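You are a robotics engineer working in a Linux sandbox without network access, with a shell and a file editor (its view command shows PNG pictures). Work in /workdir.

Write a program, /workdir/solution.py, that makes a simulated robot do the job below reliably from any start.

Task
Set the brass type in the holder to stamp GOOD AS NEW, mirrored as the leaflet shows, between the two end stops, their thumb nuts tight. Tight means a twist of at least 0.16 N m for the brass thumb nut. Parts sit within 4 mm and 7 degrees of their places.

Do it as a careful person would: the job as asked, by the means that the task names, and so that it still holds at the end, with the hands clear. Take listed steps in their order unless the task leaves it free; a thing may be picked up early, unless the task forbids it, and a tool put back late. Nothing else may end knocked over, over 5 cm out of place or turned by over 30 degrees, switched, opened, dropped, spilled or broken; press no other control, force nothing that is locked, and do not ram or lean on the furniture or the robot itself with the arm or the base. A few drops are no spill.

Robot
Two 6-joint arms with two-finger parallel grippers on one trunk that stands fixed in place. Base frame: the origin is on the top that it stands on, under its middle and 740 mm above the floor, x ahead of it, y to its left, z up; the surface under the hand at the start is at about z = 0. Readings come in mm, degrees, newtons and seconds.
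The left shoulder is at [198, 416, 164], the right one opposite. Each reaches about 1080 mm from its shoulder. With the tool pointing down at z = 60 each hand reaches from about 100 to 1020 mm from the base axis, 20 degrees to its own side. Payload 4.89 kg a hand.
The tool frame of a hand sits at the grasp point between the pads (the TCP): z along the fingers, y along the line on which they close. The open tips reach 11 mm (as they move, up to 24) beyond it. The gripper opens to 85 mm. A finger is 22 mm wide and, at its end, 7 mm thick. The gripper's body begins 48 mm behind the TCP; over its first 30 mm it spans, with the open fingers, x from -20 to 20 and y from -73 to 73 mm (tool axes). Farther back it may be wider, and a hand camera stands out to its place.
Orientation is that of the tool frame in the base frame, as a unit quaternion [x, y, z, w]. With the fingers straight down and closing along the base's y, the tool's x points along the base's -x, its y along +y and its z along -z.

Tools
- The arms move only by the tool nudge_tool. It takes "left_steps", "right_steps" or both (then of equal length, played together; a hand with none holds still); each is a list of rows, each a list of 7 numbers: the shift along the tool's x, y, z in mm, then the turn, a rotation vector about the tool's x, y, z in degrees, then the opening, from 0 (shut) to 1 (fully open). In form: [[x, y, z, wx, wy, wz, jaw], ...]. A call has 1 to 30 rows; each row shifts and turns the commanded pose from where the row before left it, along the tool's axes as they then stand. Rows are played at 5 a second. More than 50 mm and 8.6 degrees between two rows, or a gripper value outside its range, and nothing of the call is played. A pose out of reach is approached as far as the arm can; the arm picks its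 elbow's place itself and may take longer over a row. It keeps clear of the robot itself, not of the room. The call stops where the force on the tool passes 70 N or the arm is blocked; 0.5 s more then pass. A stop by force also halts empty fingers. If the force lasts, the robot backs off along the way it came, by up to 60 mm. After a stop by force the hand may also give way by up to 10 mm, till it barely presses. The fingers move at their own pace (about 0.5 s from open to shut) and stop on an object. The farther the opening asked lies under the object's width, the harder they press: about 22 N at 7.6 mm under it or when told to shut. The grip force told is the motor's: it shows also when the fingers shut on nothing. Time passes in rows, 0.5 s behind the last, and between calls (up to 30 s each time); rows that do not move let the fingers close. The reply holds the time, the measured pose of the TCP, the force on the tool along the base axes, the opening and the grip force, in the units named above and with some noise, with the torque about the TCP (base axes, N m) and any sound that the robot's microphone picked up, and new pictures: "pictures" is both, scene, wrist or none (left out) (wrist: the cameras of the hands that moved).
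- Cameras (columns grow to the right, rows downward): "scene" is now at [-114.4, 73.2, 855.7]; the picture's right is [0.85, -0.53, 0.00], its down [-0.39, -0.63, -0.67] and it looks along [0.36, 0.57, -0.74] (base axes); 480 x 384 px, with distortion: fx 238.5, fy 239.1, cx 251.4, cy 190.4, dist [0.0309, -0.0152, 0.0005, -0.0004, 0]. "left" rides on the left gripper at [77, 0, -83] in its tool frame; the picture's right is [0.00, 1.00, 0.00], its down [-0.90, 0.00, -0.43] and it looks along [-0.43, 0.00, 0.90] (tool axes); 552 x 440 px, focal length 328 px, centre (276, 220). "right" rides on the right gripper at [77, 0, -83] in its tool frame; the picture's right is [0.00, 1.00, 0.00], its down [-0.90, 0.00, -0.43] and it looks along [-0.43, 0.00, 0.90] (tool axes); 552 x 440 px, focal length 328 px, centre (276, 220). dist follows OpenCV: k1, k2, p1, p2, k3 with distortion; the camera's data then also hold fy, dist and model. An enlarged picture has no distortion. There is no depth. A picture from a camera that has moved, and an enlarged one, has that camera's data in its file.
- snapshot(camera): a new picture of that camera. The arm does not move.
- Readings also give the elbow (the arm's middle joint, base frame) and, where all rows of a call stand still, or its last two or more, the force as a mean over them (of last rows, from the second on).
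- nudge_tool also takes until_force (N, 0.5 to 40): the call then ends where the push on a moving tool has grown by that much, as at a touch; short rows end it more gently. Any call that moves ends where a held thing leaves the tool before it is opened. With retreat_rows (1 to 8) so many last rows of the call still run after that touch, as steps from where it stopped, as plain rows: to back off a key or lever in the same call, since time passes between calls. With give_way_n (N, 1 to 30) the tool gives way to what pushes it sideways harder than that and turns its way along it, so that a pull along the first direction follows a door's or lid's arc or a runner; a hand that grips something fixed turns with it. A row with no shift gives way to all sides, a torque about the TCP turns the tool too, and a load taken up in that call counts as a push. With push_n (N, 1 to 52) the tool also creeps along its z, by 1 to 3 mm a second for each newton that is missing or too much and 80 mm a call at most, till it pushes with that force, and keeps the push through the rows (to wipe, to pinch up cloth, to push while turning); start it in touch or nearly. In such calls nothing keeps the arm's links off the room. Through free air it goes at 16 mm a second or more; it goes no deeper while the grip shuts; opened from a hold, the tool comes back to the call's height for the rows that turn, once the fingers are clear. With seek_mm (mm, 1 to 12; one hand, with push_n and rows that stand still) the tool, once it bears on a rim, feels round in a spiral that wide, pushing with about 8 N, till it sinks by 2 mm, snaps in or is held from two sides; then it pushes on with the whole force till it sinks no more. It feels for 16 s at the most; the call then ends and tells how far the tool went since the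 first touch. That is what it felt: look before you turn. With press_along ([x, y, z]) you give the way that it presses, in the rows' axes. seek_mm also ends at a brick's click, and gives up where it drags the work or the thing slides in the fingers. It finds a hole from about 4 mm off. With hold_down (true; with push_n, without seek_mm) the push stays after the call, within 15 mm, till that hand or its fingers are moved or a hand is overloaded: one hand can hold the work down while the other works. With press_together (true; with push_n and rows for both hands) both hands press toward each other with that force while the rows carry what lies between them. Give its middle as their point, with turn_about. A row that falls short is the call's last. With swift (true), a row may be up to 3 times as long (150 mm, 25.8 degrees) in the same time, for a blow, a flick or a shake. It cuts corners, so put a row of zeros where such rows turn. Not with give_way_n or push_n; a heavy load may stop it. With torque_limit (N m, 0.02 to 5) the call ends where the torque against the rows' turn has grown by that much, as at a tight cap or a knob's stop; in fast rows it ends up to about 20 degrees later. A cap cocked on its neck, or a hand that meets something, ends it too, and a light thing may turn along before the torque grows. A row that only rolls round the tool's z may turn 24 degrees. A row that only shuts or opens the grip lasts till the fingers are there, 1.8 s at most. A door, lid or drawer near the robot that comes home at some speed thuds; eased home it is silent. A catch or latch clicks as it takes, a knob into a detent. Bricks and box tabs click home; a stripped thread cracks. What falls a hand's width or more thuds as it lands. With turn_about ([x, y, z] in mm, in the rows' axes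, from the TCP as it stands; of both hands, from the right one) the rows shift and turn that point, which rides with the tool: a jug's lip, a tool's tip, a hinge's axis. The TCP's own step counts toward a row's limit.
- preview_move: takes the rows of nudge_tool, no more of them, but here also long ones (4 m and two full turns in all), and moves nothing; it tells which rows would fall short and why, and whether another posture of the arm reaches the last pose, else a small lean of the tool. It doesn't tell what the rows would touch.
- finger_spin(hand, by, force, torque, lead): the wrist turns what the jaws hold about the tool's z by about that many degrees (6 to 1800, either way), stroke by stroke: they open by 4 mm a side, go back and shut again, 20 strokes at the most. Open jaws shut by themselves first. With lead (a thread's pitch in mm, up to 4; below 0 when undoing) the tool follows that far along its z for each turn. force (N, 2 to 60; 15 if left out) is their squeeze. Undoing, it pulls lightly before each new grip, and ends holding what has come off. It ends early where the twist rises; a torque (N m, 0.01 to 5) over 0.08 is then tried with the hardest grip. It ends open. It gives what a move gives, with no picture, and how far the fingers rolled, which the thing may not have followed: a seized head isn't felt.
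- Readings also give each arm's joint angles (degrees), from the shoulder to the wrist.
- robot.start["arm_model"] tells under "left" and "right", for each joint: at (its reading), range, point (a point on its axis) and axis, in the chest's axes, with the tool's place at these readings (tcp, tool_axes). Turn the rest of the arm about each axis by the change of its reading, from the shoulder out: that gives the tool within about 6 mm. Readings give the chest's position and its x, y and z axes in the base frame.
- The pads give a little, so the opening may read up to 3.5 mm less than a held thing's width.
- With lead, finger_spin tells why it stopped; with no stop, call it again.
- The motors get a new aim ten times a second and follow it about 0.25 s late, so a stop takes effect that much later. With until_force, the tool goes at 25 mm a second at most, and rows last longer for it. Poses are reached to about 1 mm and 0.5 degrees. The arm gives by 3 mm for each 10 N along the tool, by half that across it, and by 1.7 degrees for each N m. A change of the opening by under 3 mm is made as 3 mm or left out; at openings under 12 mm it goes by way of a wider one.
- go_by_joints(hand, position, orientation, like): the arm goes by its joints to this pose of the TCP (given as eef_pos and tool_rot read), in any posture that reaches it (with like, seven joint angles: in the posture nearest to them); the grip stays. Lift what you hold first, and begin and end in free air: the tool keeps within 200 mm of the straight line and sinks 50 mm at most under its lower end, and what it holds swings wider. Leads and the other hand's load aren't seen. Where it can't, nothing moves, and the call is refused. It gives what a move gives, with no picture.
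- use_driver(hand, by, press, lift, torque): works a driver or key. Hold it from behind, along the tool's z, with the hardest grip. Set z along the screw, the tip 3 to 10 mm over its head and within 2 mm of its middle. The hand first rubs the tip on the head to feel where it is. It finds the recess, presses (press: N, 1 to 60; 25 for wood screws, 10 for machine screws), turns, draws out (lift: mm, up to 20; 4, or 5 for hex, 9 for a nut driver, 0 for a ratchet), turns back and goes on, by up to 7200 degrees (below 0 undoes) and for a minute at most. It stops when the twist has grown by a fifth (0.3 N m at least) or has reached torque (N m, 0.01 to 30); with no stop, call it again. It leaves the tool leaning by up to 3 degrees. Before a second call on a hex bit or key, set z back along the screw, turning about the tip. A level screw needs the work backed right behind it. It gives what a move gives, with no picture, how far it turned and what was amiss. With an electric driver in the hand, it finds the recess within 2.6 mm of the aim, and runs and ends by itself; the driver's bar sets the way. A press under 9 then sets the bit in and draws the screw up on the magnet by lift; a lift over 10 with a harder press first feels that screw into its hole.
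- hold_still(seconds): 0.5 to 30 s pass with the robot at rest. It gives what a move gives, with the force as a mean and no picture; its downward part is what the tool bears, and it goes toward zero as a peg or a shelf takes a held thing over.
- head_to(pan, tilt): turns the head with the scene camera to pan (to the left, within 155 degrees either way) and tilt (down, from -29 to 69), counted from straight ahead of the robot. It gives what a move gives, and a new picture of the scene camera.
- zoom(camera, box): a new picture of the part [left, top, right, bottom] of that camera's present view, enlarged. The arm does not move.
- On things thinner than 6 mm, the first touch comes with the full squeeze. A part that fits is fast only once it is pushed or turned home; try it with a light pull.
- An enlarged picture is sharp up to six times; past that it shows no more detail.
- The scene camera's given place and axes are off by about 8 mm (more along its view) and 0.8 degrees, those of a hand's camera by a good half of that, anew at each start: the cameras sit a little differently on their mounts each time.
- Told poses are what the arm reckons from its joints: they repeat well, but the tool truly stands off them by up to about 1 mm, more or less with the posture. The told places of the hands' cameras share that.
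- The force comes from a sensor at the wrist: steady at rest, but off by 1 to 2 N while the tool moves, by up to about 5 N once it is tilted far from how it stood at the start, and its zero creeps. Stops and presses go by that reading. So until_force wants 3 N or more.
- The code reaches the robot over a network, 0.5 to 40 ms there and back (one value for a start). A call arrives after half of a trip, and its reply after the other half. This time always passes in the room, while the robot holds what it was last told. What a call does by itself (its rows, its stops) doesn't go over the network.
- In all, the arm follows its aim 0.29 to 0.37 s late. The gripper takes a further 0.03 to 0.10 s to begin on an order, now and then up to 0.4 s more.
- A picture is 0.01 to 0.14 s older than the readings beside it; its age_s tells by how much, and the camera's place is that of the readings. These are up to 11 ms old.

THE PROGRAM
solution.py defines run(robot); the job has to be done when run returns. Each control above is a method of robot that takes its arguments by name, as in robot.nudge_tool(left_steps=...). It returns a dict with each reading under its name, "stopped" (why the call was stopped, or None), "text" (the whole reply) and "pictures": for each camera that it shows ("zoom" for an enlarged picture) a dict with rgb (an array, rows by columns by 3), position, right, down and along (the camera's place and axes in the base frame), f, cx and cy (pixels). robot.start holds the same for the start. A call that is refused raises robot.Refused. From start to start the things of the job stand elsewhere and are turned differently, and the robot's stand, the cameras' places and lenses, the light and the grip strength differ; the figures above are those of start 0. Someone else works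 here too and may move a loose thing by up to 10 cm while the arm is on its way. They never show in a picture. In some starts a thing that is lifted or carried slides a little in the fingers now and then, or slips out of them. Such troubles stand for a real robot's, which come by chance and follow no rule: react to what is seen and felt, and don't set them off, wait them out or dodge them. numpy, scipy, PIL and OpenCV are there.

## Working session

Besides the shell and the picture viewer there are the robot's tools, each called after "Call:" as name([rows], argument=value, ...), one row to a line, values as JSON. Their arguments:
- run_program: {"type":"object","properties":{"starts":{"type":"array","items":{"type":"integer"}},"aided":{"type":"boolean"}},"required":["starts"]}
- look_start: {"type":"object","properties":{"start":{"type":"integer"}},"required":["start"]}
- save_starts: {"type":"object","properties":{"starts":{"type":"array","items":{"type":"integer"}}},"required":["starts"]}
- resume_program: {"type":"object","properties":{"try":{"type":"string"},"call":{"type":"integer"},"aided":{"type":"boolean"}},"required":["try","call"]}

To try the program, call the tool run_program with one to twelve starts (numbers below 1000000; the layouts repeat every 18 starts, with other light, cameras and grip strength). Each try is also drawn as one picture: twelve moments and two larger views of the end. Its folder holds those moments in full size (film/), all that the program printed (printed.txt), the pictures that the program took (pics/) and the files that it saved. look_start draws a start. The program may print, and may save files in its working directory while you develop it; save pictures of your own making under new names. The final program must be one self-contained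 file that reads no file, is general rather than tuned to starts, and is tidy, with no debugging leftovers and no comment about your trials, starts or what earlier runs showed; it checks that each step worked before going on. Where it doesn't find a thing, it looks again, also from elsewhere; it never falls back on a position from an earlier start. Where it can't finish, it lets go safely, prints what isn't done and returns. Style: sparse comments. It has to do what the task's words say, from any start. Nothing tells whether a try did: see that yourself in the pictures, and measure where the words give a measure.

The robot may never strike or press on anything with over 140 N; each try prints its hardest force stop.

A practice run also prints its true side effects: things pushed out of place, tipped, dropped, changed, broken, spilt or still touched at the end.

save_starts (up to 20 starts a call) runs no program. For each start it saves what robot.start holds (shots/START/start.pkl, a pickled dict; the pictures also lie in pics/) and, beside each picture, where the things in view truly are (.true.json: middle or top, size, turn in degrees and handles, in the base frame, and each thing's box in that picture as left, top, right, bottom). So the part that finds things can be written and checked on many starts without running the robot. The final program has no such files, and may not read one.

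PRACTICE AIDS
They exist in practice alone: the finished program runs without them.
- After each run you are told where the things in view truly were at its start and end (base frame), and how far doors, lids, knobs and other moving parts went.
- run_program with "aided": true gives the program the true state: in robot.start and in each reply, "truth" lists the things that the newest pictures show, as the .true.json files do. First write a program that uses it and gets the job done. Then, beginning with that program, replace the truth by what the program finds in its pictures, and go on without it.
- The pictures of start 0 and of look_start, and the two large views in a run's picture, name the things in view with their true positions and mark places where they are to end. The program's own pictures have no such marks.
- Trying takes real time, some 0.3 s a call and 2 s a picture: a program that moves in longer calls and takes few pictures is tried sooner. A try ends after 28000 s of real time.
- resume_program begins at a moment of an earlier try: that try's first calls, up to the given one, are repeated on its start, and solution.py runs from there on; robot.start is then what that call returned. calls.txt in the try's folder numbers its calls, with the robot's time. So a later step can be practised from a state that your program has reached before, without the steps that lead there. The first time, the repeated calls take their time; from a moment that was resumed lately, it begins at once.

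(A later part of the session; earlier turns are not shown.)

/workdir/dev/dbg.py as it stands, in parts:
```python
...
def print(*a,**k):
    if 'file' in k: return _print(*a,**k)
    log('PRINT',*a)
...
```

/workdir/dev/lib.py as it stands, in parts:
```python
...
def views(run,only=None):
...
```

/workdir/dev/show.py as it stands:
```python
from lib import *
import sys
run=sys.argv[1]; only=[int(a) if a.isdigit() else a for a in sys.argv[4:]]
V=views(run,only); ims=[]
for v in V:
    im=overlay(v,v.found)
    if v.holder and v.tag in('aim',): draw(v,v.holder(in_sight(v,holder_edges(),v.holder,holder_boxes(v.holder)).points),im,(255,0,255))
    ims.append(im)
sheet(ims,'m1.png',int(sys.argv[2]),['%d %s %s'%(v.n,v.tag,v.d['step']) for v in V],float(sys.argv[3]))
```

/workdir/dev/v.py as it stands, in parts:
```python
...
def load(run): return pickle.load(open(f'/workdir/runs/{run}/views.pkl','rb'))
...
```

```bash
cd /workdir/runs; grep -v "   move" 012_start11/log.txt | cut -c1-260
```

```text
  11 parked left
  19 mount right [-2.57, 4.3, 0.05, -0.16, -0.21, -0.42] 1.0
  22 holder True [258.8  99.4   0. ] 0.1
  44 parked right
  61 mount left [1.33, 0.18, -7.55, -0.31, 0.14, 0.22] 1.0
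  66 survey stop(289.9,-477.9,5.6|-90 h11 s0.60)1 O(253.7,-189.2,19.8|-185 h23 s0.88)4 S(361.5,-197.5,19.6|-5 h23 s0.84)4 M(257.8,-135.4,19.6|-5 h23 s0.96)4 E(307.6,-193.1,19.5|-4 h23 s0.76)4 D(316.6,-153.1,19.7|47 h23 s0.76)4 stop(396.8,9.7,5.3|-183 h11 s0.89
  66 == step 0stop
  66 plan left  (396.3,1.4,29.3|87,20.0) 30.0 -> (363.8,91.4,29.5|90,20.0) DETOUR
  73 look v36 stop(396.8,9.7,5.3|-183 h11 s0.89) -> stop(396.3,9.7,3.9|-183 h11 s0.84)
  73 plan left  (395.8,1.4,29.3|87,20.0) 30.0 -> (363.8,91.4,31.0|90,20.0) DETOUR
  81 took v37 20.6 [-1.3  0.  26.6] s0.76 [ 0.1 -0.3 -0.5]
  90 released (363.9,91.4,29.6|90,20.0)
  92 plan left  (363.4,221.2,30.1|-83,0.0) 33.0 -> (259.1,-20.8,52.1|90,0.0) 
 100 look v39 stop(363.4,221.2,5.6|-173 h11 s0.97) -> stop(363.9,221.9,4.0|-173 h11 s0.91)
 100 plan left  (363.9,221.9,30.1|-83,0.0) 33.0 -> (259.1,-20.8,52.1|90,0.0) 
 107 took v40 20.6 [ 0.   0.  24.8] s0.97 [ 0.1  0.1 -1.2]
 115 held [-0.3  0.1 26.2] s0.99 [-0.3  0.1  1.4  0.   0.4  0. ]
 115 holder v41 [258.4  99.8   0. ] 0.1 share 0.83 [-0.5  0.4 -0.3 -0.1]
 122 lower -1.3 [ 0.3 -0.6 -1.3] [-0.3 -0.4  0.2]
 124 released (258.0,-19.5,52.5|90,-0.6)
 126 check v42 True stop(258.1,-20.3,28.0|-0 h11 s0.49) [-0.4  0.1  0.5 -0.   0.  -0.3]
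 126 == step 1nut
 126 plan left  (334.7,58.0,26.8|192,0.0) 35.3 -> (259.1,-33.8,59.8|-90,0.0) 
 131 look v43 nut(334.7,58.0,5.7|-168 h11 s0.88) -> nut(334.2,57.6,6.3|-0 h11 s0.90)
 131 plan left  (334.2,57.6,26.8|180,0.0) 35.3 -> (259.1,-33.8,59.8|-90,0.0) 
 139 took v44 22.4 [-0.2 -0.  21.4] s0.94 [0.4 0.2 0.3]
 142 held [ 0.1  0.  20.5] s0.97 [ 0.3  0.  -0.9  0.  -0.  -0. ]
 142 holder v45 [258.4  99.8   0. ] 0.0 share 0.94 [ 0.  -0.  -0.4 -0. ]
 147 lower 1.0 [ 0.3 -0.3  1. ] [ 0.6 -0.3 -0.1]
 147 PRINT nut contact 7.0
 147 PRINT nut seek [ 0.3 -0.3  7. ]
 209 PRINT [-0.2 -0.3  2.3] fingers rolled: 1190.0 strokes: 7 [0. 0. 0.]
 285 STOP the twist at the wrist rose to the torque asked for
 285 PRINT [ 0.1 -0.3 -0.6] fingers rolled: 995.0 strokes: 8 stopped: the twist at the wrist rose to the torque asked for [0. 0. 0.]
 293 check v46 True nut(258.8,-33.8,39.6|0 h11 s0.89) [ 0.3 -0.3  1.1 -0.  -0.  -0. ]
 293 == step 2G
 293 plan right  (244.1,355.3,44.3|270,0.0) 33.0 -> (259.0,17.1,58.3|-90,0.0) 
 309 parked left
 315 look v47 G(244.1,352.3,19.5|-0 h23 s0.81) -> G(244.6,353.0,19.4|1 h23 s1.02)
 315 plan right  (244.5,356.0,44.3|-89,0.0) 33.0 -> (259.0,17.1,58.3|-90,0.0) 
 323 took v48 21.3 [ 2.7  0.  24.6] s0.96 [ 0.2  0.  -0. ]
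 326 held [ 2.8 -0.  24.3] s0.60 [ 0.1 -0.  -0.3 -0.1 -0.2  0.1]
 326 holder v49 [258.7  99.9   0. ] 0.1 share 0.90 [-0.1  0.4 -0.1  0. ]
 333 lower 0.6 [0.2 0.2 0.6] [0.6 0.1 1.2]
 336 released (258.7,17.5,58.7|-90,0.4)
 338 check v50 True G(258.8,14.9,33.4|-0 h23 s0.90) [-0.1  0.4 -0.1  0.   0.  -0.3]
 338 == step 3O
 338 plan right  (253.9,-186.7,44.3|265,0.0) 33.0 -> (259.0,36.2,58.3|-90,0.0) 
 340 look v51 O(253.7,-189.2,19.8|-185 h23 s0.88) -> O(253.8,-188.8,20.0|-185 h23 s1.03)
 340 plan right  (254.0,-186.3,44.3|265,0.0) 33.0 -> (259.0,36.2,58.3|-90,0.0) 
 348 took v52 20.6 [ 3.1  0.  24.8] s0.97 [-0.1 -0.1  0.2]
 350 held [ 3.1 -0.  24.5] s0.63 [ 0.  -0.  -0.3  0.1  0.6 -0.1]
 350 holder v53 [258.6  99.9   0. ] 0.1 share 0.91 [-0.1  0.1 -0.   0. ]
 358 lower 0.6 [0.5 0.2 0.6] [ 0.6 -0.1  0.4]
 361 released (258.3,37.2,59.2|270,-0.2)
 363 check v54 True O(258.5,34.5,33.6|0 h23 s1.00) [-0.2  0.3  0.1  0.  -0.   0.1]
 363 == step 4O
 363 plan right  (297.2,409.9,44.3|270,0.0) 33.0 -> (258.9,56.4,58.3|-90,0.0) 
 367 look v55 O(297.2,407.4,19.7|-0 h23 s0.72) -> O(297.8,408.0,19.3|-179 h23 s0.95)
 367 plan right  (297.7,410.5,44.3|-89,0.0) 33.0 -> (258.9,56.4,58.3|-90,0.0) 
 375 took v56 20.6 [ 2.3 -0.  24.7] s0.97 [-0.1 -0.1 -0. ]
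 379 held [ 2.2 -0.  24.6] s0.68 [-0.  -0.  -0.1  0.   0.4 -0.1]
 379 holder v57 [258.9 100.2   0. ] 0.1 share 0.94 [ 0.3  0.2  0.  -0. ]
 386 lower 0.4 [ 0.1 -0.   0.4] [ 0.6 -0.2 -0.1]
 389 released (258.8,56.1,58.8|-90,-0.2)
 391 check v58 True O(258.9,54.6,33.5|1 h23 s0.98) [-0.1 -0.   0.   0.  -0.   0.4]
 391 == step 5D
 391 plan right  (314.1,-150.7,44.3|137,0.0) 33.0 -> (258.9,76.5,58.3|90,0.0) 
 396 look v59 D(316.6,-153.1,19.7|47 h23 s0.76) -> D(316.1,-152.7,19.8|48 h23 s0.94)
 396 plan right  (313.5,-150.3,44.3|138,0.0) 33.0 -> (258.9,76.5,58.3|90,0.0) 
 404 took v60 20.6 [-3.7  0.  25.1] s0.90 [ 0.  -0.2  0.2]
 407 held [-3.3 -0.1 24.3] s0.60 [ 0.4 -0.1 -0.7 -0.  -0.5  0.1]
 407 holder v61 [258.6 100.2   0. ] 0.1 share 0.92 [-0.2 -0.  -0.1 -0. ]
 412 lower 8.1 [ 0.6 -0.   8.1] [-0.3 -0.2 -0.8]
 412 PRINT the D did not go down into its place
 428 released (338.8,-4.5,36.7|270,0.4)
 429 plan right  (338.9,-4.9,36.3|270,0.0) 33.0 -> (258.9,76.5,58.3|90,0.0) 
 430 look v63 D(338.9,-1.4,12.3|-180 h23 s0.60) -> D(338.5,-1.0,12.0|-180 h23 s0.98)
 430 plan right  (338.4,-4.5,36.3|270,0.0) 33.0 -> (258.9,76.5,58.3|90,0.0) 
 438 took v64 20.6 [-3.7 -0.  25.1] s0.85 [0.3 0.2 0.1]
 446 held [-3.3 -0.1 24.4] s0.55 [ 0.4 -0.1 -0.6 -0.  -0.5  0.1]
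 446 holder v65 [258.8 100.2   0. ] 0.1 share 0.94 [ 0.2  0.  -0.1  0. ]
 453 lower 0.8 [0.  0.3 0.8] [ 0.5 -0.6  0.4]
 456 released (259.6,77.1,59.0|90,0.6)
 458 check v66 True D(259.0,73.7,33.7|0 h23 s0.82) [ 0.2 -0.   0.2  0.  -0.  -0.1]
 458 == step 6space
 458 plan right  (428.4,32.0,36.3|-68,0.0) 33.0 -> (258.8,94.6,58.3|-90,0.0) 
 466 look v67 space(430.8,25.9,9.5|22 h19 s0.96) -> space(431.4,25.6,8.9|21 h19 s0.86)
 466 plan right  (429.1,31.7,36.3|-69,0.0) 33.0 -> (258.8,94.6,58.3|-90,0.0) 
 473 took v68 20.6 [ 6.4 -0.  27.2] s0.98 [ 0.1 -0.3 -0.4]
 475 held [ 6.1 -0.  27.5] s0.90 [-0.3 -0.   0.2 -0.  -1.2  0. ]
 475 holder v69 [258.8 100.2   0. ] 0.1 share 0.93 [-0.  -0.   0.2  0. ]
 483 lower -0.2 [ 0.6 -0.2 -0.2] [ 0.  -0.4  0.6]
 486 released (258.4,95.5,59.4|270,1.1)
 488 check v70 True space(259.2,88.7,31.5|-0 h19 s0.43) [ 0.4 -0.2 -0.  -0.   0.  -0.4]
 488 == step 7A
 488 plan right  (203.6,424.4,44.3|241,0.0) 27.0 -> (258.8,106.8,58.3|-90,0.0) 
 488 bar right (203.6,424.4,44.3|241,0.0)
 488 plan right  (203.6,424.4,44.3|61,0.0) 27.0 -> (258.8,106.8,58.3|90,0.0) 
 488 bar right (203.6,424.4,44.3|61,0.0)
 488 plan left F (203.6,424.4,44.3|61,0.0) 27.0 -> (258.8,106.8,58.3|90,0.0) 
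 494 parked right
 514 bar left (203.6,424.4,44.3|61,0.0)
 514 plan left F (203.6,424.4,44.3|241,0.0) 27.0 -> (258.8,106.8,58.3|-90,0.0) 
 514 bar left (203.6,424.4,44.3|241,0.0)
 514 plan left F (201.7,420.9,37.9|-29,0.0) 26.0 -> (178.8,99.3,29.9|270,0.0) DETOUR
 514 bar left (201.7,420.9,37.9|-29,0.0)
 514 plan right  (201.7,420.9,37.9|-29,0.0) 26.0 -> (364.0,24.7,29.9|270,0.0) DETOUR
 533 parked left
 544 look v71 A(201.7,420.9,19.6|-29 h23 s0.74) -> A(202.5,421.1,19.6|-28 h23 s1.00)
 544 plan right  (202.5,421.1,37.9|-28,0.0) 29.0 -> (364.0,24.7,29.8|270,0.0) DETOUR
 544 bar right (202.5,421.1,37.9|-28,0.0)
 544 plan right  (209.9,417.2,40.2|-28,-20.0) 29.0 -> (364.0,16.3,32.1|270,-20.0) DETOUR
 546 look v72 A(202.5,421.1,19.6|-28 h23 s1.00) -> A(202.4,421.1,19.8|-28 h23 s0.76)
 546 plan right  (209.8,417.2,40.2|-28,-20.0) 29.0 -> (364.0,16.3,31.9|270,-20.0) DETOUR
 554 took v73 16.8 [-0.8 -0.  22.7] s0.55 [ 0.3 -0.1 -0.2]
 564 released (364.0,16.3,32.9|270,-20.3)
 565 plan right  (368.2,24.9,36.3|180,0.0) 33.0 -> (258.8,106.8,58.3|-90,0.0) 
 569 look v75 A(364.2,24.9,11.8|-90 h23 s0.76) -> A(364.5,24.9,11.2|-90 h23 s0.96)
 569 plan right  (368.5,24.9,36.3|180,0.0) 33.0 -> (258.8,106.8,58.3|-90,0.0) 
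 576 took v76 20.6 [ 4.  -0.  24.9] s0.92 [-0.2  0.2 -0. ]
 580 held [ 4.3 -0.  24.8] s0.63 [ 0.3 -0.  -0.1 -0.   0.3  0. ]
 580 holder v77 [258.9 100.2   0. ] 0.1 share 0.91 [ 0.1  0.  -0.2 -0. ]
 588 lower 0.2 [ 0.4 -0.1  0.2] [-0.4 -0.5  0.1]
 591 released (258.8,107.6,58.9|-90,-0.6)
 593 check v78 True A(258.7,103.9,33.2|0 h23 s0.98) [-0.1  0.4 -0.3  0.  -0.   0.2]
 593 == step 8S
 593 plan right  (361.9,-192.0,44.3|265,0.0) 33.0 -> (258.8,123.9,58.3|-90,0.0) 
 596 look v79 S(361.5,-197.5,19.6|-5 h23 s0.84) -> S(361.5,-197.5,19.8|-4 h23 s1.01)
 596 plan right  (361.9,-192.0,44.3|266,0.0) 33.0 -> (258.8,123.9,58.3|-90,0.0) 
 603 took v80 20.6 [ 5.1 -0.  25.2] s0.90 [0.2 0.6 0.2]
 606 held [ 5.6  0.  25.2] s0.57 [ 0.5  0.   0.  -0.1  0.8  0.1]
 606 holder v81 [258.9 100.1   0. ] 0.1 share 0.87 [ 0.  -0.1  0.1  0. ]
 613 lower 0.3 [-0.   0.2  0.3] [ 0.7 -0.1 -0.3]
 616 released (258.5,124.5,59.7|270,-1.1)
 618 check v82 True S(258.6,120.0,33.6|-0 h23 s0.97) [-0.2  0.9  0.1  0.  -0.  -0.3]
 618 == step 9space
 618 plan right  (419.3,113.2,36.3|208,0.0) 33.0 -> (258.7,138.1,58.3|-90,0.0) 
 621 look v83 space(413.6,110.1,9.1|-242 h19 s0.89) -> space(414.0,110.0,8.7|-241 h19 s0.79)
 621 plan right  (419.7,113.1,36.3|209,0.0) 33.0 -> (258.7,138.1,58.3|-90,0.0) 
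 629 took v84 20.6 [ 5.7 -0.  27.9] s0.90 [-0.1  0.3 -0.3]
 632 held [ 5.9  0.  28.3] s0.86 [ 0.3  0.   0.4  0.  -1.3 -0. ]
 632 holder v85 [259.  100.1   0. ] 0.1 share 0.84 [ 0.1 -0.   0.1 -0. ]
 640 lower -0.4 [ 0.  -0.  -0.4] [-0.3 -0.8  0.7]
 643 released (258.7,138.9,60.3|-90,1.5)
 645 check v86 True space(258.7,131.8,31.4|0 h19 s0.41) [-0.3 -0.4 -0.1  0.  -0.   0. ]
 645 == step 10N
 645 plan right  (189.3,355.8,44.3|-88,0.0) 30.0 -> (258.7,150.2,58.3|-90,0.0) 
 648 look v87 N(189.4,351.3,19.6|2 h23 s0.79) -> N(190.6,352.1,19.5|1 h23 s0.91)
 648 plan right  (190.5,356.6,44.3|-89,0.0) 33.0 -> (258.7,150.2,58.3|-90,0.0) 
 648 bar right (190.5,356.6,44.3|-89,0.0)
 648 plan right  (190.5,356.6,44.3|91,0.0) 33.0 -> (258.7,150.2,58.3|90,0.0) 
 656 look v88 N(190.6,352.1,19.5|1 h23 s0.91) -> N(190.4,352.2,20.1|1 h23 s0.91)
 656 plan right  (190.3,356.7,44.3|91,0.0) 33.0 -> (258.7,150.2,58.3|90,0.0) 
 656 bar right (190.3,356.7,44.3|91,0.0)
 656 plan left F (190.3,356.7,44.3|91,0.0) 33.0 -> (258.7,150.2,58.3|90,0.0) 
 658 FAILED park the right arm finds no way to [ 420. -330.  400.]
 658 PRINT the right arm finds no way to [ 420. -330.  400.]
 658 plan left F (190.3,356.7,44.3|91,0.0) 33.0 -> (258.7,150.2,58.3|90,0.0) 
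 659 FAILED park the right arm finds no way to [ 420. -330.  400.]
 659 PRINT the right arm finds no way to [ 420. -330.  400.]
 659 plan left F (190.3,356.7,44.3|91,0.0) 33.0 -> (258.7,150.2,58.3|90,0.0) 
 660 FAILED park the right arm finds no way to [ 420. -330.  400.]
 660 PRINT the right arm finds no way to [ 420. -330.  400.]
 660 plan left F (190.3,356.7,44.3|91,0.0) 33.0 -> (258.7,150.2,58.3|90,0.0) 
 660 FAILED park the right arm finds no way to [ 420. -330.  400.]
 660 PRINT the right arm finds no way to [ 420. -330.  400.]
 660 plan left F (190.3,356.7,44.3|91,0.0) 33.0 -> (258.7,150.2,58.3|90,0.0) 
 661 FAILED park the right arm finds no way to [ 420. -330.  400.]
 661 PRINT the right arm finds no way to [ 420. -330.  400.]
 661 plan left F (190.3,356.7,44.3|91,0.0) 33.0 -> (258.7,150.2,58.3|90,0.0) 
 662 FAILED park the right arm finds no way to [ 420. -330.  400.]
 662 PRINT the right arm finds no way to [ 420. -330.  400.]
 662 Traceback (most recent call last):
  File "solution.py", line 1663, in run
    try: _run(robot)
         ~~~~^^^^^^^
  File "solution.py", line 1597, in run
    Job(robot).work()
    ~~~~~~~~~~~~~~~^^
  File "solution.py", line 1591, in work
    self.do_step(place)
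    ~~~~~~~~~~~~^^^^^^^
  File "solution.py", line 1654, in do
    NOW['step']='%d%s'%(self.steps.index(place),place.kind); log('== step',NOW['step']); return _do(self,place)
                                                                                                ~~~^^^^^^^^^^^^
  File "solution.py", line 1582, in do_step
    raise Failed(f"the {place.kind} could not be set")
<run_path>.Failed: the N could not be set

 662 end real 477.8 89
```

View /workdir/runs/012_start11/film.png

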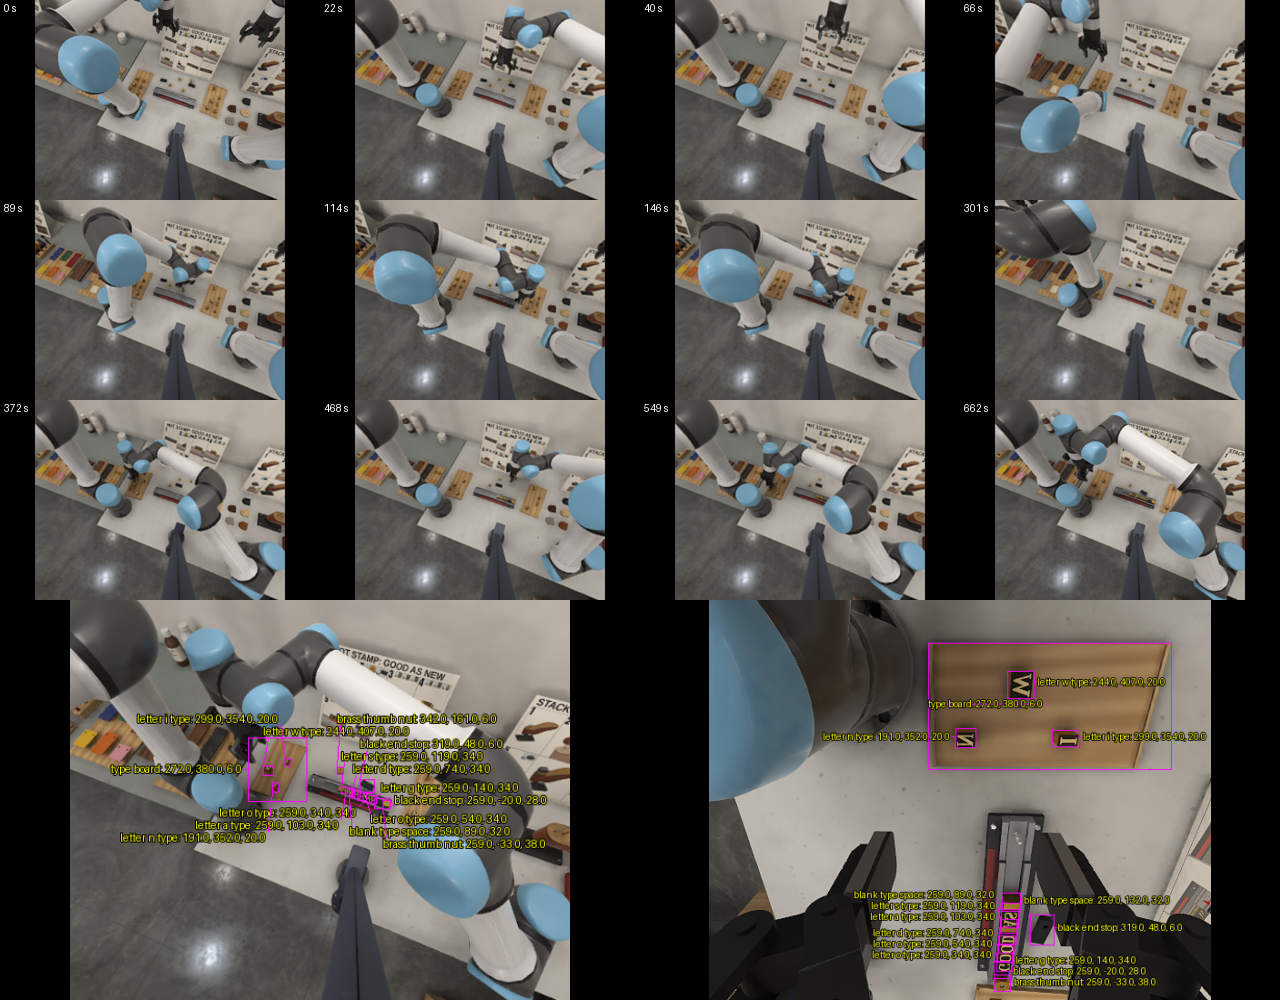

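```bash
cd /workdir/runs; for s in 3 4 8; do echo "#### $s"; grep -v "   move" 012_start$s/log.txt | grep -E "step|plan|bar|FAILED|PRINT|STOP|SOUND|parked|lower|check|None" | grep -v "^  File" | cut -c1-150 | awk '!seen[substr($0,6)]++' | head -105; done
```

```text
#### 3
  13 parked left
  48 parked right
  70 == step 0stop
  70 plan left  (415.0,-4.3,30.1|69,0.0) 33.0 -> (258.1,-20.5,52.1|90,0.0) 
  77 plan left  (415.8,-4.1,30.1|69,0.0) 33.0 -> (258.1,-20.5,52.1|90,0.0) 
  96 lower -1.1 [-0.3 -0.3 -1.1] [0.3 0.2 0. ]
 100 check v39 True stop(258.7,-20.4,27.1|-1 h11 s0.54) [-0.2  0.5 -0.4  0.  -0.  -0.8]
 100 == step 1nut
 100 plan left  (398.5,77.0,26.8|168,0.0) 35.3 -> (258.1,-33.5,59.8|270,0.0) 
 104 plan left  (398.0,77.5,26.8|168,0.0) 35.3 -> (258.1,-33.5,59.8|270,0.0) 
 120 lower 4.4 [-0.1 -0.7  4.4] [ 1.2 -0.7  0.5]
 120 PRINT nut contact 10.4
 126 STOP stopped in row 3 (left hand): it sank and bears again, or is held from two sides; the commanded pose is now the measured one
 126 PRINT seek stopped in row 3 (left hand): it sank and bears again, or is held from two sides; the commanded pose is now the measured one
 126 PRINT nut seek [-0.3 -0.5 10.1]
 191 PRINT [ 0.2 -0.5  6. ] fingers rolled: 1190.0 strokes: 7 [ 0.1  0.2 -0. ]
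 250 PRINT [-0.1 -1.1  2.6] fingers rolled: 900.0 strokes: 6 [ 0.  0. -0.]
 273 STOP the twist at the wrist rose to the torque asked for
 273 PRINT [ 0.2 -1.   2.2] fingers rolled: 78.0 strokes: 3 stopped: the twist at the wrist rose to the torque asked for [-0.   0.1  0. ]
 282 check v43 True nut(259.0,-33.8,39.6|-0 h11 s0.91) [ 0.1 -0.6  1.1 -0.  -0.  -0. ]
 282 == step 2G
 282 plan right  (254.3,366.6,44.3|-76,0.0) 27.0 -> (258.2,17.4,58.3|270,0.0) 
 304 plan right  (254.2,366.3,44.3|-76,0.0) 27.0 -> (258.2,17.4,58.3|270,0.0) 
 324 lower 0.7 [0.1 0.  0.7] [ 0.3 -0.1  1.2]
 330 check v47 True G(259.7,14.5,33.9|0 h23 s0.91) [0.6 0.4 0.4 0.  0.  0.3]
 330 == step 3O
 330 plan right  (146.6,-178.6,44.3|265,0.0) 33.0 -> (258.2,36.5,58.3|270,0.0) 
 333 plan right  (147.7,-179.1,44.3|265,0.0) 33.0 -> (258.2,36.5,58.3|270,0.0) 
 352 lower 0.7 [-0.1  0.2  0.7] [-0.1 -0.1  0.9]
 357 check v51 True O(258.7,33.8,33.9|-0 h23 s0.96) [-0.4  0.1  0.4  0.  -0.  -0.3]
 357 == step 4O
 357 plan right  (304.2,422.2,44.3|260,0.0) 33.0 -> (258.3,56.7,58.3|270,0.0) 
 362 plan right  (303.5,422.1,44.3|261,0.0) 33.0 -> (258.3,56.7,58.3|270,0.0) 
 370 STOP stopped in row 4 (right hand): the held thing left the tool; the commanded pose is now the measured one
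 370 FAILED take the O slipped out of the fingers
 370 PRINT the O slipped out of the fingers
 371 FAILED park the right arm finds no way to [ 420. -330.  400.]
 371 PRINT the right arm finds no way to [ 420. -330.  400.]
 373 plan right  (304.9,423.2,44.3|259,0.0) 33.0 -> (258.3,56.7,58.3|270,0.0) 
 385 plan right  (300.6,424.2,44.3|266,0.0) 33.0 -> (258.3,56.7,58.3|270,0.0) 
 404 lower 0.8 [-0.3  0.5  0.8] [ 0.3 -0.2  0.9]
 410 check v59 True O(259.8,54.4,33.8|-0 h23 s1.01) [ 0.6  0.6  0.3  0.   0.  -0. ]
 410 == step 5D
 410 plan right  (204.2,-129.6,44.3|266,0.0) 33.0 -> (258.3,76.8,58.3|270,0.0) 
 412 plan right  (206.1,-128.7,44.3|265,0.0) 33.0 -> (258.3,76.8,58.3|270,0.0) 
 431 lower 0.9 [-0.1 -0.2  0.9] [0.  0.2 1.1]
 437 check v63 True D(259.0,73.6,33.8|-0 h23 s1.02) [-0.4  0.6  0.3  0.  -0.  -0.3]
 437 == step 6space
 437 plan right  (168.8,109.5,36.3|150,0.0) 33.0 -> (258.3,95.0,58.3|270,0.0) 
 441 plan right  (169.2,109.3,36.3|150,0.0) 33.0 -> (258.3,95.0,58.3|270,0.0) 
 462 lower -0.7 [-0.2  0.1 -0.7] [0.  0.9 0.8]
 468 check v67 False space(259.7,87.6,31.4|-0 h19 s0.37) [ 0.6 -0.6 -0.1  0.   0.  -0.1]
 468 PRINT check failed
 468 == step 7A
 468 plan right  (197.8,441.1,44.3|261,0.0) 33.0 -> (258.4,107.1,58.3|270,0.0) 
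 468 bar right (197.8,441.1,44.3|261,0.0)
 468 plan right  (197.8,441.1,44.3|81,0.0) 33.0 -> (258.4,107.1,58.3|90,0.0) 
 468 bar right (197.8,441.1,44.3|81,0.0)
 468 plan left F (197.8,441.1,44.3|81,0.0) 33.0 -> (258.4,107.1,58.3|90,0.0) 
 496 bar left (197.8,441.1,44.3|81,0.0)
 496 plan left F (197.2,437.2,37.9|-9,0.0) 29.0 -> (338.3,74.6,29.8|270,0.0) DETOUR
 496 bar left (197.2,437.2,37.9|-9,0.0)
 496 plan right  (197.2,437.2,37.9|-9,0.0) 29.0 -> (338.3,74.6,29.8|270,0.0) DETOUR
 520 bar right (197.2,437.2,37.9|-9,0.0)
 520 plan right  (195.8,429.0,40.1|261,-20.0) 30.0 -> (338.3,66.3,31.9|270,-20.0) DETOUR
 520 bar right (195.8,429.0,40.1|261,-20.0)
 520 plan right  (195.8,429.0,40.1|81,20.0) 30.0 -> (338.3,82.9,31.9|270,20.0) DETOUR
 520 bar right (195.8,429.0,40.1|81,20.0)
 520 plan right  (205.4,435.8,40.2|-9,-20.0) 29.0 -> (338.3,66.2,32.1|270,-20.0) DETOUR
 529 plan right  (205.7,435.7,40.2|-9,-20.0) 29.0 -> (338.3,66.2,31.6|270,-20.0) DETOUR
    self.do_step(place)
    NOW['step']='%d%s'%(self.steps.index(place),place.kind); log('== step',NOW['step']); return _do(self,place)
#### 4
  13 parked left
  45 parked right
  66 == step 0stop
  66 plan left  (416.5,26.3,30.1|91,0.0) 33.0 -> (309.6,30.2,52.1|90,0.0) 
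  72 plan left  (415.5,25.1,30.1|92,0.0) 33.0 -> (309.6,30.2,52.1|90,0.0) 
  89 lower -0.6 [ 0.7 -0.6 -0.6] [0.  0.  0.4]
  93 check v39 True stop(309.2,29.3,25.7|-0 h11 s0.80) [ 0.3 -0.5 -1.8  0.  -0.  -0. ]
  93 == step 1nut
  93 plan left  (399.2,121.3,26.8|168,0.0) 35.3 -> (309.6,17.2,59.8|270,0.0) 
  97 plan left  (398.9,120.6,26.8|162,0.0) 35.3 -> (309.6,17.2,59.8|270,0.0) 
 114 lower 1.7 [ 0.2 -0.8  1.7] [ 0.3 -0.5  0. ]
 114 PRINT nut contact 7.7
 114 PRINT nut seek [ 0.2 -0.8  7.7]
 178 PRINT [ 0.2 -1.   4. ] fingers rolled: 1180.0 strokes: 7 [-0.  0.  0.]
 237 PRINT [ 0.7 -1.5  0.9] fingers rolled: 900.0 strokes: 6 [-0.2 -0.1  0. ]
 259 STOP the twist at the wrist rose to the torque asked for
 259 PRINT [-0.2 -1.1  0.9] fingers rolled: 81.0 strokes: 3 stopped: the twist at the wrist rose to the torque asked for [-0.2  0.   0. ]
 268 check v43 True nut(308.9,16.7,39.6|0 h11 s0.83) [ 0.1 -0.5  1.1 -0.  -0.  -0. ]
 268 == step 2G
 268 plan right  (246.8,355.0,44.3|236,0.0) 33.0 -> (309.6,68.1,58.3|270,0.0) 
 290 plan right  (246.8,355.3,44.3|236,0.0) 33.0 -> (309.6,68.1,58.3|270,0.0) 
 308 lower 0.9 [-0.2  0.2  0.9] [ 0.2 -0.2  0.7]
 314 check v47 True G(308.9,65.5,33.5|-0 h23 s0.85) [-0.1  0.6  0.   0.  -0.  -0. ]
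 314 == step 3O
 314 plan right  (306.1,429.8,44.3|-87,0.0) 33.0 -> (309.6,87.2,58.3|270,0.0) 
 318 plan right  (305.5,429.7,44.3|-87,0.0) 33.0 -> (309.6,87.2,58.3|270,0.0) 
 337 lower 0.8 [-0.   0.1  0.8] [0.  0.1 0.2]
 342 check v51 True O(309.1,85.8,33.5|-0 h23 s0.99) [ 0.1  1.1 -0.   0.  -0.  -0.1]
 342 == step 4O
 342 plan right  (211.6,-162.2,44.3|130,0.0) 33.0 -> (309.6,107.4,58.3|270,0.0) 
 347 plan right  (211.2,-162.7,44.3|130,0.0) 33.0 -> (309.6,107.4,58.3|270,0.0) 
 368 lower 0.6 [0.2 0.7 0.6] [ 0.  -0.6  0.6]
 374 check v55 True O(308.7,105.2,33.4|-0 h23 s0.97) [-0.3  0.3 -0.1  0.  -0.  -0.3]
 374 == step 5D
 374 plan right  (255.3,-91.6,44.3|-88,0.0) 33.0 -> (309.6,127.5,58.3|270,0.0) 
 376 plan right  (254.4,-91.4,44.3|-87,0.0) 33.0 -> (309.6,127.5,58.3|270,0.0) 
 394 lower 0.7 [0.1 0.1 0.7] [0.1 0.  0.5]
 399 check v59 True D(308.4,124.2,33.6|-0 h23 s0.98) [-0.6  0.1  0.1  0.  -0.  -0.2]
 399 == step 6space
 399 plan left  (428.2,496.4,36.3|159,0.0) 33.0 -> (309.6,145.7,58.3|90,0.0) 
 419 plan left  (427.9,495.4,36.3|160,0.0) 33.0 -> (309.6,145.7,58.3|90,0.0) 
 439 lower -0.9 [ 0.2  0.1 -0.9] [0.5 1.4 0.1]
 445 check v63 True space(309.0,139.0,30.6|1 h19 s0.85) [ 0.2  0.5 -0.9 -0.   0.   1. ]
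 445 == step 7A
 445 plan right  (220.1,423.3,44.3|11,0.0) 33.0 -> (309.6,157.8,58.3|90,0.0) 
 471 plan right  (219.9,423.1,44.3|11,0.0) 33.0 -> (309.6,157.8,58.3|90,0.0) 
 501 lower 1.0 [0.4 0.4 1. ] [-0.6 -0.6  0.9]
 507 check v67 True A(308.7,153.1,33.1|0 h23 s0.83) [-0.1 -0.8 -0.4  0.   0.   0.1]
 507 == step 8S
 507 plan right  (311.5,-140.9,44.3|-89,0.0) 33.0 -> (309.6,175.0,58.3|270,0.0) 
 515 plan right  (310.9,-140.4,44.3|-88,0.0) 33.0 -> (309.6,175.0,58.3|270,0.0) 
 534 lower 0.6 [0.6 0.  0.6] [-0.8 -0.3  0.7]
 539 check v71 True S(308.7,170.6,33.6|-0 h23 s0.99) [-0.1  1.2  0.1  0.  -0.  -0.3]
 539 == step 9space
 539 plan right  (207.0,64.3,36.3|150,0.0) 33.0 -> (309.6,189.1,58.3|270,0.0) 
 543 plan right  (206.5,63.7,36.3|149,0.0) 33.0 -> (309.6,189.1,58.3|270,0.0) 
 563 lower -0.1 [ 0.4  0.1 -0.1] [-0.7 -0.3  0.9]
 569 check v75 True space(309.2,182.1,31.6|-1 h19 s0.46) [ 0.3 -0.6  0.1  0.   0.  -0.5]
 569 == step 10N
 569 plan right  (200.1,373.3,44.3|-88,0.0) 33.0 -> (309.6,201.3,58.3|270,0.0) 
 571 plan right  (200.1,373.5,44.3|-88,0.0) 33.0 -> (309.6,201.3,58.3|270,0.0) 
 571 bar right (200.1,373.5,44.3|-88,0.0)
 571 plan right  (200.1,373.5,44.3|92,0.0) 33.0 -> (309.6,201.3,58.3|90,0.0) 
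 579 plan right  (200.0,373.0,44.3|93,0.0) 33.0 -> (309.6,201.3,58.3|90,0.0) 
 579 bar right (200.0,373.0,44.3|93,0.0)
 579 plan left F (200.0,373.0,44.3|93,0.0) 33.0 -> (309.6,201.3,58.3|90,0.0) 
 581 FAILED park the right arm finds no way to [ 420. -330.  400.]
 581 PRINT the right arm finds no way to [ 420. -330.  400.]
    self.do_step(place)
    NOW['step']='%d%s'%(self.steps.index(place),place.kind); log('== step',NOW['step']); return _do(self,place)
#### 8
  13 parked left
  46 parked right
  68 == step 0stop
  68 plan left  (427.5,-0.3,30.1|68,0.0) 33.0 -> (259.7,-20.1,52.1|90,0.0) 
  73 plan left  (427.1,-1.7,30.1|68,0.0) 33.0 -> (259.7,-20.1,52.1|90,0.0) 
  75 FAILED take the stop has been moved
  75 PRINT the stop has been moved
  77 plan left  (419.5,176.2,30.1|-80,0.0) 33.0 -> (259.7,-20.1,52.1|90,0.0) 
  84 plan left  (418.6,176.5,30.1|-80,0.0) 33.0 -> (259.7,-20.1,52.1|90,0.0) 
 108 lower -1.3 [ 0.4 -0.4 -1.3] [-0.1  0.   0.3]
 112 check v41 True stop(258.4,-20.8,27.1|3 h11 s0.51) [-0.5 -0.4 -0.4 -0.  -0.   2.5]
 112 == step 1nut
 112 plan left  (406.2,120.0,26.8|192,0.0) 35.3 -> (259.7,-33.1,59.8|-90,0.0) 
 117 plan left  (404.9,119.2,26.8|180,0.0) 35.3 -> (259.7,-33.1,59.8|-90,0.0) 
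 134 lower 1.6 [-0.2 -0.3  1.6] [ 0.5  0.3 -1.1]
 134 PRINT nut contact 7.6
 134 PRINT nut seek [-0.2 -0.3  7.6]
 195 PRINT [ 0.  -1.2  3.6] fingers rolled: 1190.0 strokes: 7 [-0.1  0.   0. ]
 254 PRINT [ 0.  -1.4  1.8] fingers rolled: 900.0 strokes: 6 [-0.1  0.1  0. ]
 279 STOP the twist at the wrist rose to the torque asked for
 279 PRINT [-0.2 -2.2  0.9] fingers rolled: 149.0 strokes: 3 stopped: the twist at the wrist rose to the torque asked for [0.  0.1 0. ]
 288 check v45 True nut(259.0,-33.6,39.4|0 h11 s0.87) [ 0.  -0.6  0.9 -0.   0.  -0. ]
 288 == step 2G
 288 plan left  (315.6,338.9,44.3|87,0.0) 33.0 -> (259.6,17.8,58.3|90,0.0) 
 296 plan left  (315.1,338.6,44.3|87,0.0) 33.0 -> (259.6,17.8,58.3|90,0.0) 
 314 lower 0.4 [0.4 0.1 0.4] [0.5 0.3 0.4]
 320 check v49 True G(259.2,14.0,33.5|0 h23 s0.97) [ 0.1 -0.3  0.   0.  -0.   0.3]
 320 == step 3O
 320 plan left  (235.4,-169.0,44.3|79,0.0) 33.0 -> (259.6,36.9,58.3|90,0.0) 
 322 plan left  (234.8,-169.2,44.3|80,0.0) 33.0 -> (259.6,36.9,58.3|90,0.0) 
 339 lower 0.3 [-0.1 -0.1  0.3] [0.9 0.6 0.3]
 345 check v53 True O(258.7,34.4,33.4|0 h23 s0.86) [-0.2  0.2 -0.1  0.   0.   0.4]
 345 == step 4O
 345 plan left  (372.3,384.1,44.3|266,0.0) 33.0 -> (259.6,57.1,58.3|90,0.0) 
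 353 plan left  (371.9,383.9,44.3|267,0.0) 33.0 -> (259.6,57.1,58.3|90,0.0) 
 375 lower 0.5 [-0.1 -0.2  0.5] [0.9 0.2 0. ]
 380 check v57 True O(258.8,54.0,33.3|-0 h23 s0.92) [ 0.1 -0.4 -0.2 -0.  -0.  -0.2]
 380 == step 5D
 380 plan left  (299.1,-124.1,44.3|78,0.0) 33.0 -> (259.5,77.2,58.3|90,0.0) 
 383 plan left  (297.9,-125.2,44.3|79,0.0) 33.0 -> (259.5,77.2,58.3|90,0.0) 
 400 lower 2.0 [0.3 0.5 2. ] [0.2 0.6 0.7]
 406 check v61 True D(258.4,73.2,33.7|-0 h23 s0.78) [-0.4 -0.3  0.2  0.  -0.  -0.1]
 406 == step 6space
 406 plan right  (123.4,255.7,36.3|235,0.0) 33.0 -> (259.5,95.4,58.3|-90,0.0) 
 425 plan right  (123.1,255.8,36.3|236,0.0) 33.0 -> (259.5,95.4,58.3|-90,0.0) 
 443 lower -0.4 [-0.4  0.5 -0.4] [0.5 0.3 0.9]
 449 check v65 True space(259.1,87.6,31.2|0 h19 s0.43) [ 0.1 -1.2 -0.3  0.   0.   0.1]
 449 == step 7A
 449 plan right  (264.6,393.1,37.9|176,0.0) 29.0 -> (364.6,50.3,29.7|270,0.0) DETOUR
 453 plan right  (264.7,392.7,37.9|176,0.0) 29.0 -> (364.6,50.3,29.8|270,0.0) DETOUR
 474 plan right  (361.1,51.1,36.3|180,0.0) 33.0 -> (259.5,107.5,58.3|90,0.0) 
 478 plan right  (361.6,51.0,36.3|180,0.0) 33.0 -> (259.5,107.5,58.3|90,0.0) 
 486 STOP stopped in row 4 (right hand): the held thing left the tool; the commanded pose is now the measured one
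 486 FAILED take the A slipped out of the fingers
 486 PRINT the A slipped out of the fingers
 498 plan right  (327.4,38.0,28.5|31,-25.0) 29.0 -> (166.7,112.8,22.0|-45,65.0) DETOUR
 509 plan right  (322.8,33.5,32.0|31,-20.0) 29.0 -> (364.6,58.7,32.0|90,-20.0) DETOUR
 542 plan right  (364.2,39.9,28.5|270,-25.0) 29.0 -> (167.0,112.6,22.1|-45,65.0) DETOUR
 550 plan right  (364.4,63.7,28.5|90,-25.0) 29.0 -> (166.4,113.1,22.0|-45,65.0) DETOUR
 560 plan right  (364.6,39.7,28.5|-90,-25.0) 29.0 -> (166.7,112.8,22.0|-45,65.0) DETOUR
 568 plan right  (364.5,62.7,28.5|90,-25.0) 29.0 -> (166.5,113.0,22.0|-45,65.0) DETOUR
 576 plan right  (364.7,64.2,28.5|90,-25.0) 29.0 -> (167.1,112.5,22.0|-45,65.0) DETOUR
 602 plan right  (186.8,92.3,28.5|-45,-25.0) 29.0 -> (169.0,160.4,22.1|-45,65.0) DETOUR
 605 plan right  (187.6,91.3,28.5|-44,-25.0) 29.0 -> (162.3,175.0,22.0|0,65.0) DETOUR
 605 bar right (162.3,175.0,22.0|0,65.0)
    self.do_step(place)
    NOW['step']='%d%s'%(self.steps.index(place),place.kind); log('== step',NOW['step']); return _do(self,place)
```

```bash
cd /workdir/runs; awk '$1>=474' 012_start8/log.txt | grep -v "^  File" | cut -c1-400 | head -70; cd ../dev; python3 - <<'E'
import pickle
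V=pickle.load(open('/workdir/runs/012_start8/views.pkl','rb'))
print([(i,v['tag']) for i,v in enumerate(V) if i>=66])
E
```

```text
 474 plan right  (361.1,51.1,36.3|180,0.0) 33.0 -> (259.5,107.5,58.3|90,0.0) 
 478 look v69 A(365.1,51.0,12.2|90 h23 s1.02) -> A(365.6,51.0,11.2|90 h23 s0.92)
 478 plan right  (361.6,51.0,36.3|180,0.0) 33.0 -> (259.5,107.5,58.3|90,0.0) 
 479    move [0.4, 0.5, 0.2] 67.3 False [-0.1  0.7  0.5]
 480    move [0.0, -0.6, 0.1] 63.3 False [0.6 0.8 0.1]
 483    move [0.3, 0.2, 0.1] 36.3 False [-0.5  0.5  0.2]
 486 STOP stopped in row 4 (right hand): the held thing left the tool; the commanded pose is now the measured one
 486 FAILED take the A slipped out of the fingers
 486 PRINT the A slipped out of the fingers
 488 survey I(369.4,332.7,19.6|-184 h23 s1.02)4 W(305.4,402.8,19.4|-132 h23 s1.02)4 N(261.4,339.1,19.6|-3 h23 s0.80)4 space(329.5,97.7,8.9|19 h19 s0.61)4 M(245.1,-118.4,19.8|-10 h23 s0.92)5 E(288.5,-181.3,19.4|-10 h23 s0.76)5 L(404.3,-147.6,19.6|-10 h23 s0.88)5 S(341.6,-190.4,19.6|-11 h23 s0.82)5 stop(462.1,43.6,5.2|-31 h11 s0.72)2 nut(355.8,181.0,5.9|-168 h11 s0.44)1
 491 survey I(369.4,332.7,19.6|-184 h23 s1.02)4 W(305.4,402.8,19.4|-132 h23 s1.02)4 S(341.6,-190.4,19.6|-11 h23 s0.82)5 M(245.3,-117.9,19.6|-10 h23 s0.85)5 E(289.0,-180.1,19.6|-10 h23 s0.67)5 stop(461.9,44.1,5.1|-30 h11 s0.81)3 L(404.4,-146.6,19.6|-10 h23 s0.77)5 N(260.9,340.2,19.8|-4 h23 s0.78)4
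 498 survey I(369.4,332.7,19.6|-184 h23 s1.02)4 W(305.4,402.8,19.4|-132 h23 s1.02)4 stop(461.4,44.0,5.5|-30 h11 s0.82)4 N(261.1,340.6,19.5|-4 h23 s0.77)4 nut(355.9,182.6,5.8|-102 h11 s0.95)2 space(330.0,100.1,9.1|20 h19 s0.95)1 S(341.1,-190.4,19.6|-11 h23 s0.93)5 E(288.2,-180.7,19.6|-11 h23 s0.89)5 M(244.6,-117.9,19.5|-10 h23 s0.82)5 L(404.1,-146.8,19.5|-11 h23 s0.80)5 A(318.4,32.6,10.4|31 h21 s0.
 498 plan right  (327.4,38.0,28.5|31,-25.0) 29.0 -> (166.7,112.8,22.0|-45,65.0) DETOUR
 509 look v87 A(318.4,32.6,10.4|31 h21 s0.73) -> A(315.6,29.1,10.5|-149 h21 s0.87)
 509 plan right  (322.8,33.5,32.0|31,-20.0) 29.0 -> (364.6,58.7,32.0|90,-20.0) DETOUR
 512    move [-0.4, -0.1, 0.3] 61.0 False [0.7 0.8 0.4]
 513    move [0.3, 0.3, 0.1] 57.0 False [-0.4  1.4  0.3]
 515    move [0.3, 0.1, -1.4] 32.0 False [ 0.6  0.5 -0.3]
 516    move [-0.5, -0.2, 0.4] 32.0 False [ 0.4  1.2 -0.2]
 519 took v88 16.8 [ 0.1  0.  23.3] s0.99 [ 0.4  0.2 -0.1]
 539    move [-0.3, -0.3, 4.6] 28.0 True [-0.1  0.3  0.9]
 540 released (364.4,58.4,32.6|90,-20.2)
 542 plan right  (364.2,39.9,28.5|270,-25.0) 29.0 -> (167.0,112.6,22.1|-45,65.0) DETOUR
 550 look v91 A(364.2,50.4,10.7|-90 h21 s0.87) -> A(364.4,53.1,9.9|-90 h21 s0.57)
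 550 plan right  (364.4,63.7,28.5|90,-25.0) 29.0 -> (166.4,113.1,22.0|-45,65.0) DETOUR
 550 plan right  (364.4,63.7,28.5|90,-25.0) 29.0 -> (166.4,113.1,22.0|-45,65.0) DETOUR
 560 look v92 A(364.4,53.1,9.9|-90 h21 s0.57) -> A(364.6,50.2,10.4|-90 h21 s0.79)
 560 plan right  (364.6,39.7,28.5|-90,-25.0) 29.0 -> (166.7,112.8,22.0|-45,65.0) DETOUR
 560 plan right  (364.6,39.7,28.5|-90,-25.0) 29.0 -> (166.7,112.8,22.0|-45,65.0) DETOUR
 568 look v93 A(364.6,50.2,10.4|-90 h21 s0.79) -> A(364.5,52.1,10.0|90 h21 s0.62)
 568 plan right  (364.5,62.7,28.5|90,-25.0) 29.0 -> (166.5,113.0,22.0|-45,65.0) DETOUR
 568 plan right  (364.5,62.7,28.5|90,-25.0) 29.0 -> (166.5,113.0,22.0|-45,65.0) DETOUR
 576 look v94 A(364.5,52.1,10.0|90 h21 s0.62) -> A(364.7,52.7,10.9|-90 h23 s0.84)
 576 plan right  (364.7,64.2,28.5|90,-25.0) 29.0 -> (167.1,112.5,22.0|-45,65.0) DETOUR
 578    move [-0.2, -0.7, -0.6] 59.5 False [-0.1  0.7  0.2]
 580    move [0.6, 0.4, 0.2] 55.5 False [ 0.2 -0.1  0.4]
 582    move [-0.4, 0.1, 0.0] 28.5 False [0.  0.8 0. ]
 585 took v95 16.8 [-3.  0. 21.] s0.99 [-0.2 -0.  -0.8]
 598    move [-0.4, -0.2, 7.3] 18.0 True [1.1 0.  0.6]
 600 released (166.7,112.3,25.3|-45,65.1)
 602 plan right  (186.8,92.3,28.5|-45,-25.0) 29.0 -> (169.0,160.4,22.1|-45,65.0) DETOUR
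 605 look v97 A(179.3,99.7,13.8|-225 h21 s0.84) -> A(179.3,99.3,11.4|-224 h23 s0.88)
 605 plan right  (187.6,91.3,28.5|-44,-25.0) 29.0 -> (162.3,175.0,22.0|0,65.0) DETOUR
 605 bar right (162.3,175.0,22.0|0,65.0)
 605 Traceback (most recent call last):
    try: _run(robot)
         ~~~~^^^^^^^
    Job(robot).work()
    ~~~~~~~~~~~~~~~^^
    self.do_step(place)
    ~~~~~~~~~~~~^^^^^^^
    NOW['step']='%d%s'%(self.steps.index(place),place.kind); log('== step',NOW['step']); return _do(self,place)
                                                                                                ~~~^^^^^^^^^^^^
    raise Failed(f"the {place.kind} could not be set")
<run_path>.Failed: the A could not be set
 605 end real 445.2 98
[(66, 'look_at'), (67, 'take'), (68, 'put_down'), (69, 'look_at'), (70, 'take'), (71, 'survey'), (72, 'survey'), (73, 'survey'), (74, 'survey'), (75, 'survey'), (76, 'survey'), (77, 'survey'), (78, 'survey'), (79, 'survey'), (80, 'survey'), (81, 'survey'), (82, 'survey'), (83, 'survey'), (84, 'survey'), (85, 'survey'), (86, 'survey'), (87, 'look_at'), (88, 'take'), (89, 'put_down'), (90, 'look_at'), (91, 'look_at'), (92, 'look_at'), (93, 'look_at'), (94, 'look_at'), (95, 'take'), (96, 'put_down'), (97, 'look_at')]
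```

```bash
cd /workdir/dev; python3 show.py 012_start8 4 0.7 70 87 88 90 91 92 93 94 95 96 97 72
```

```text
(no output)
```

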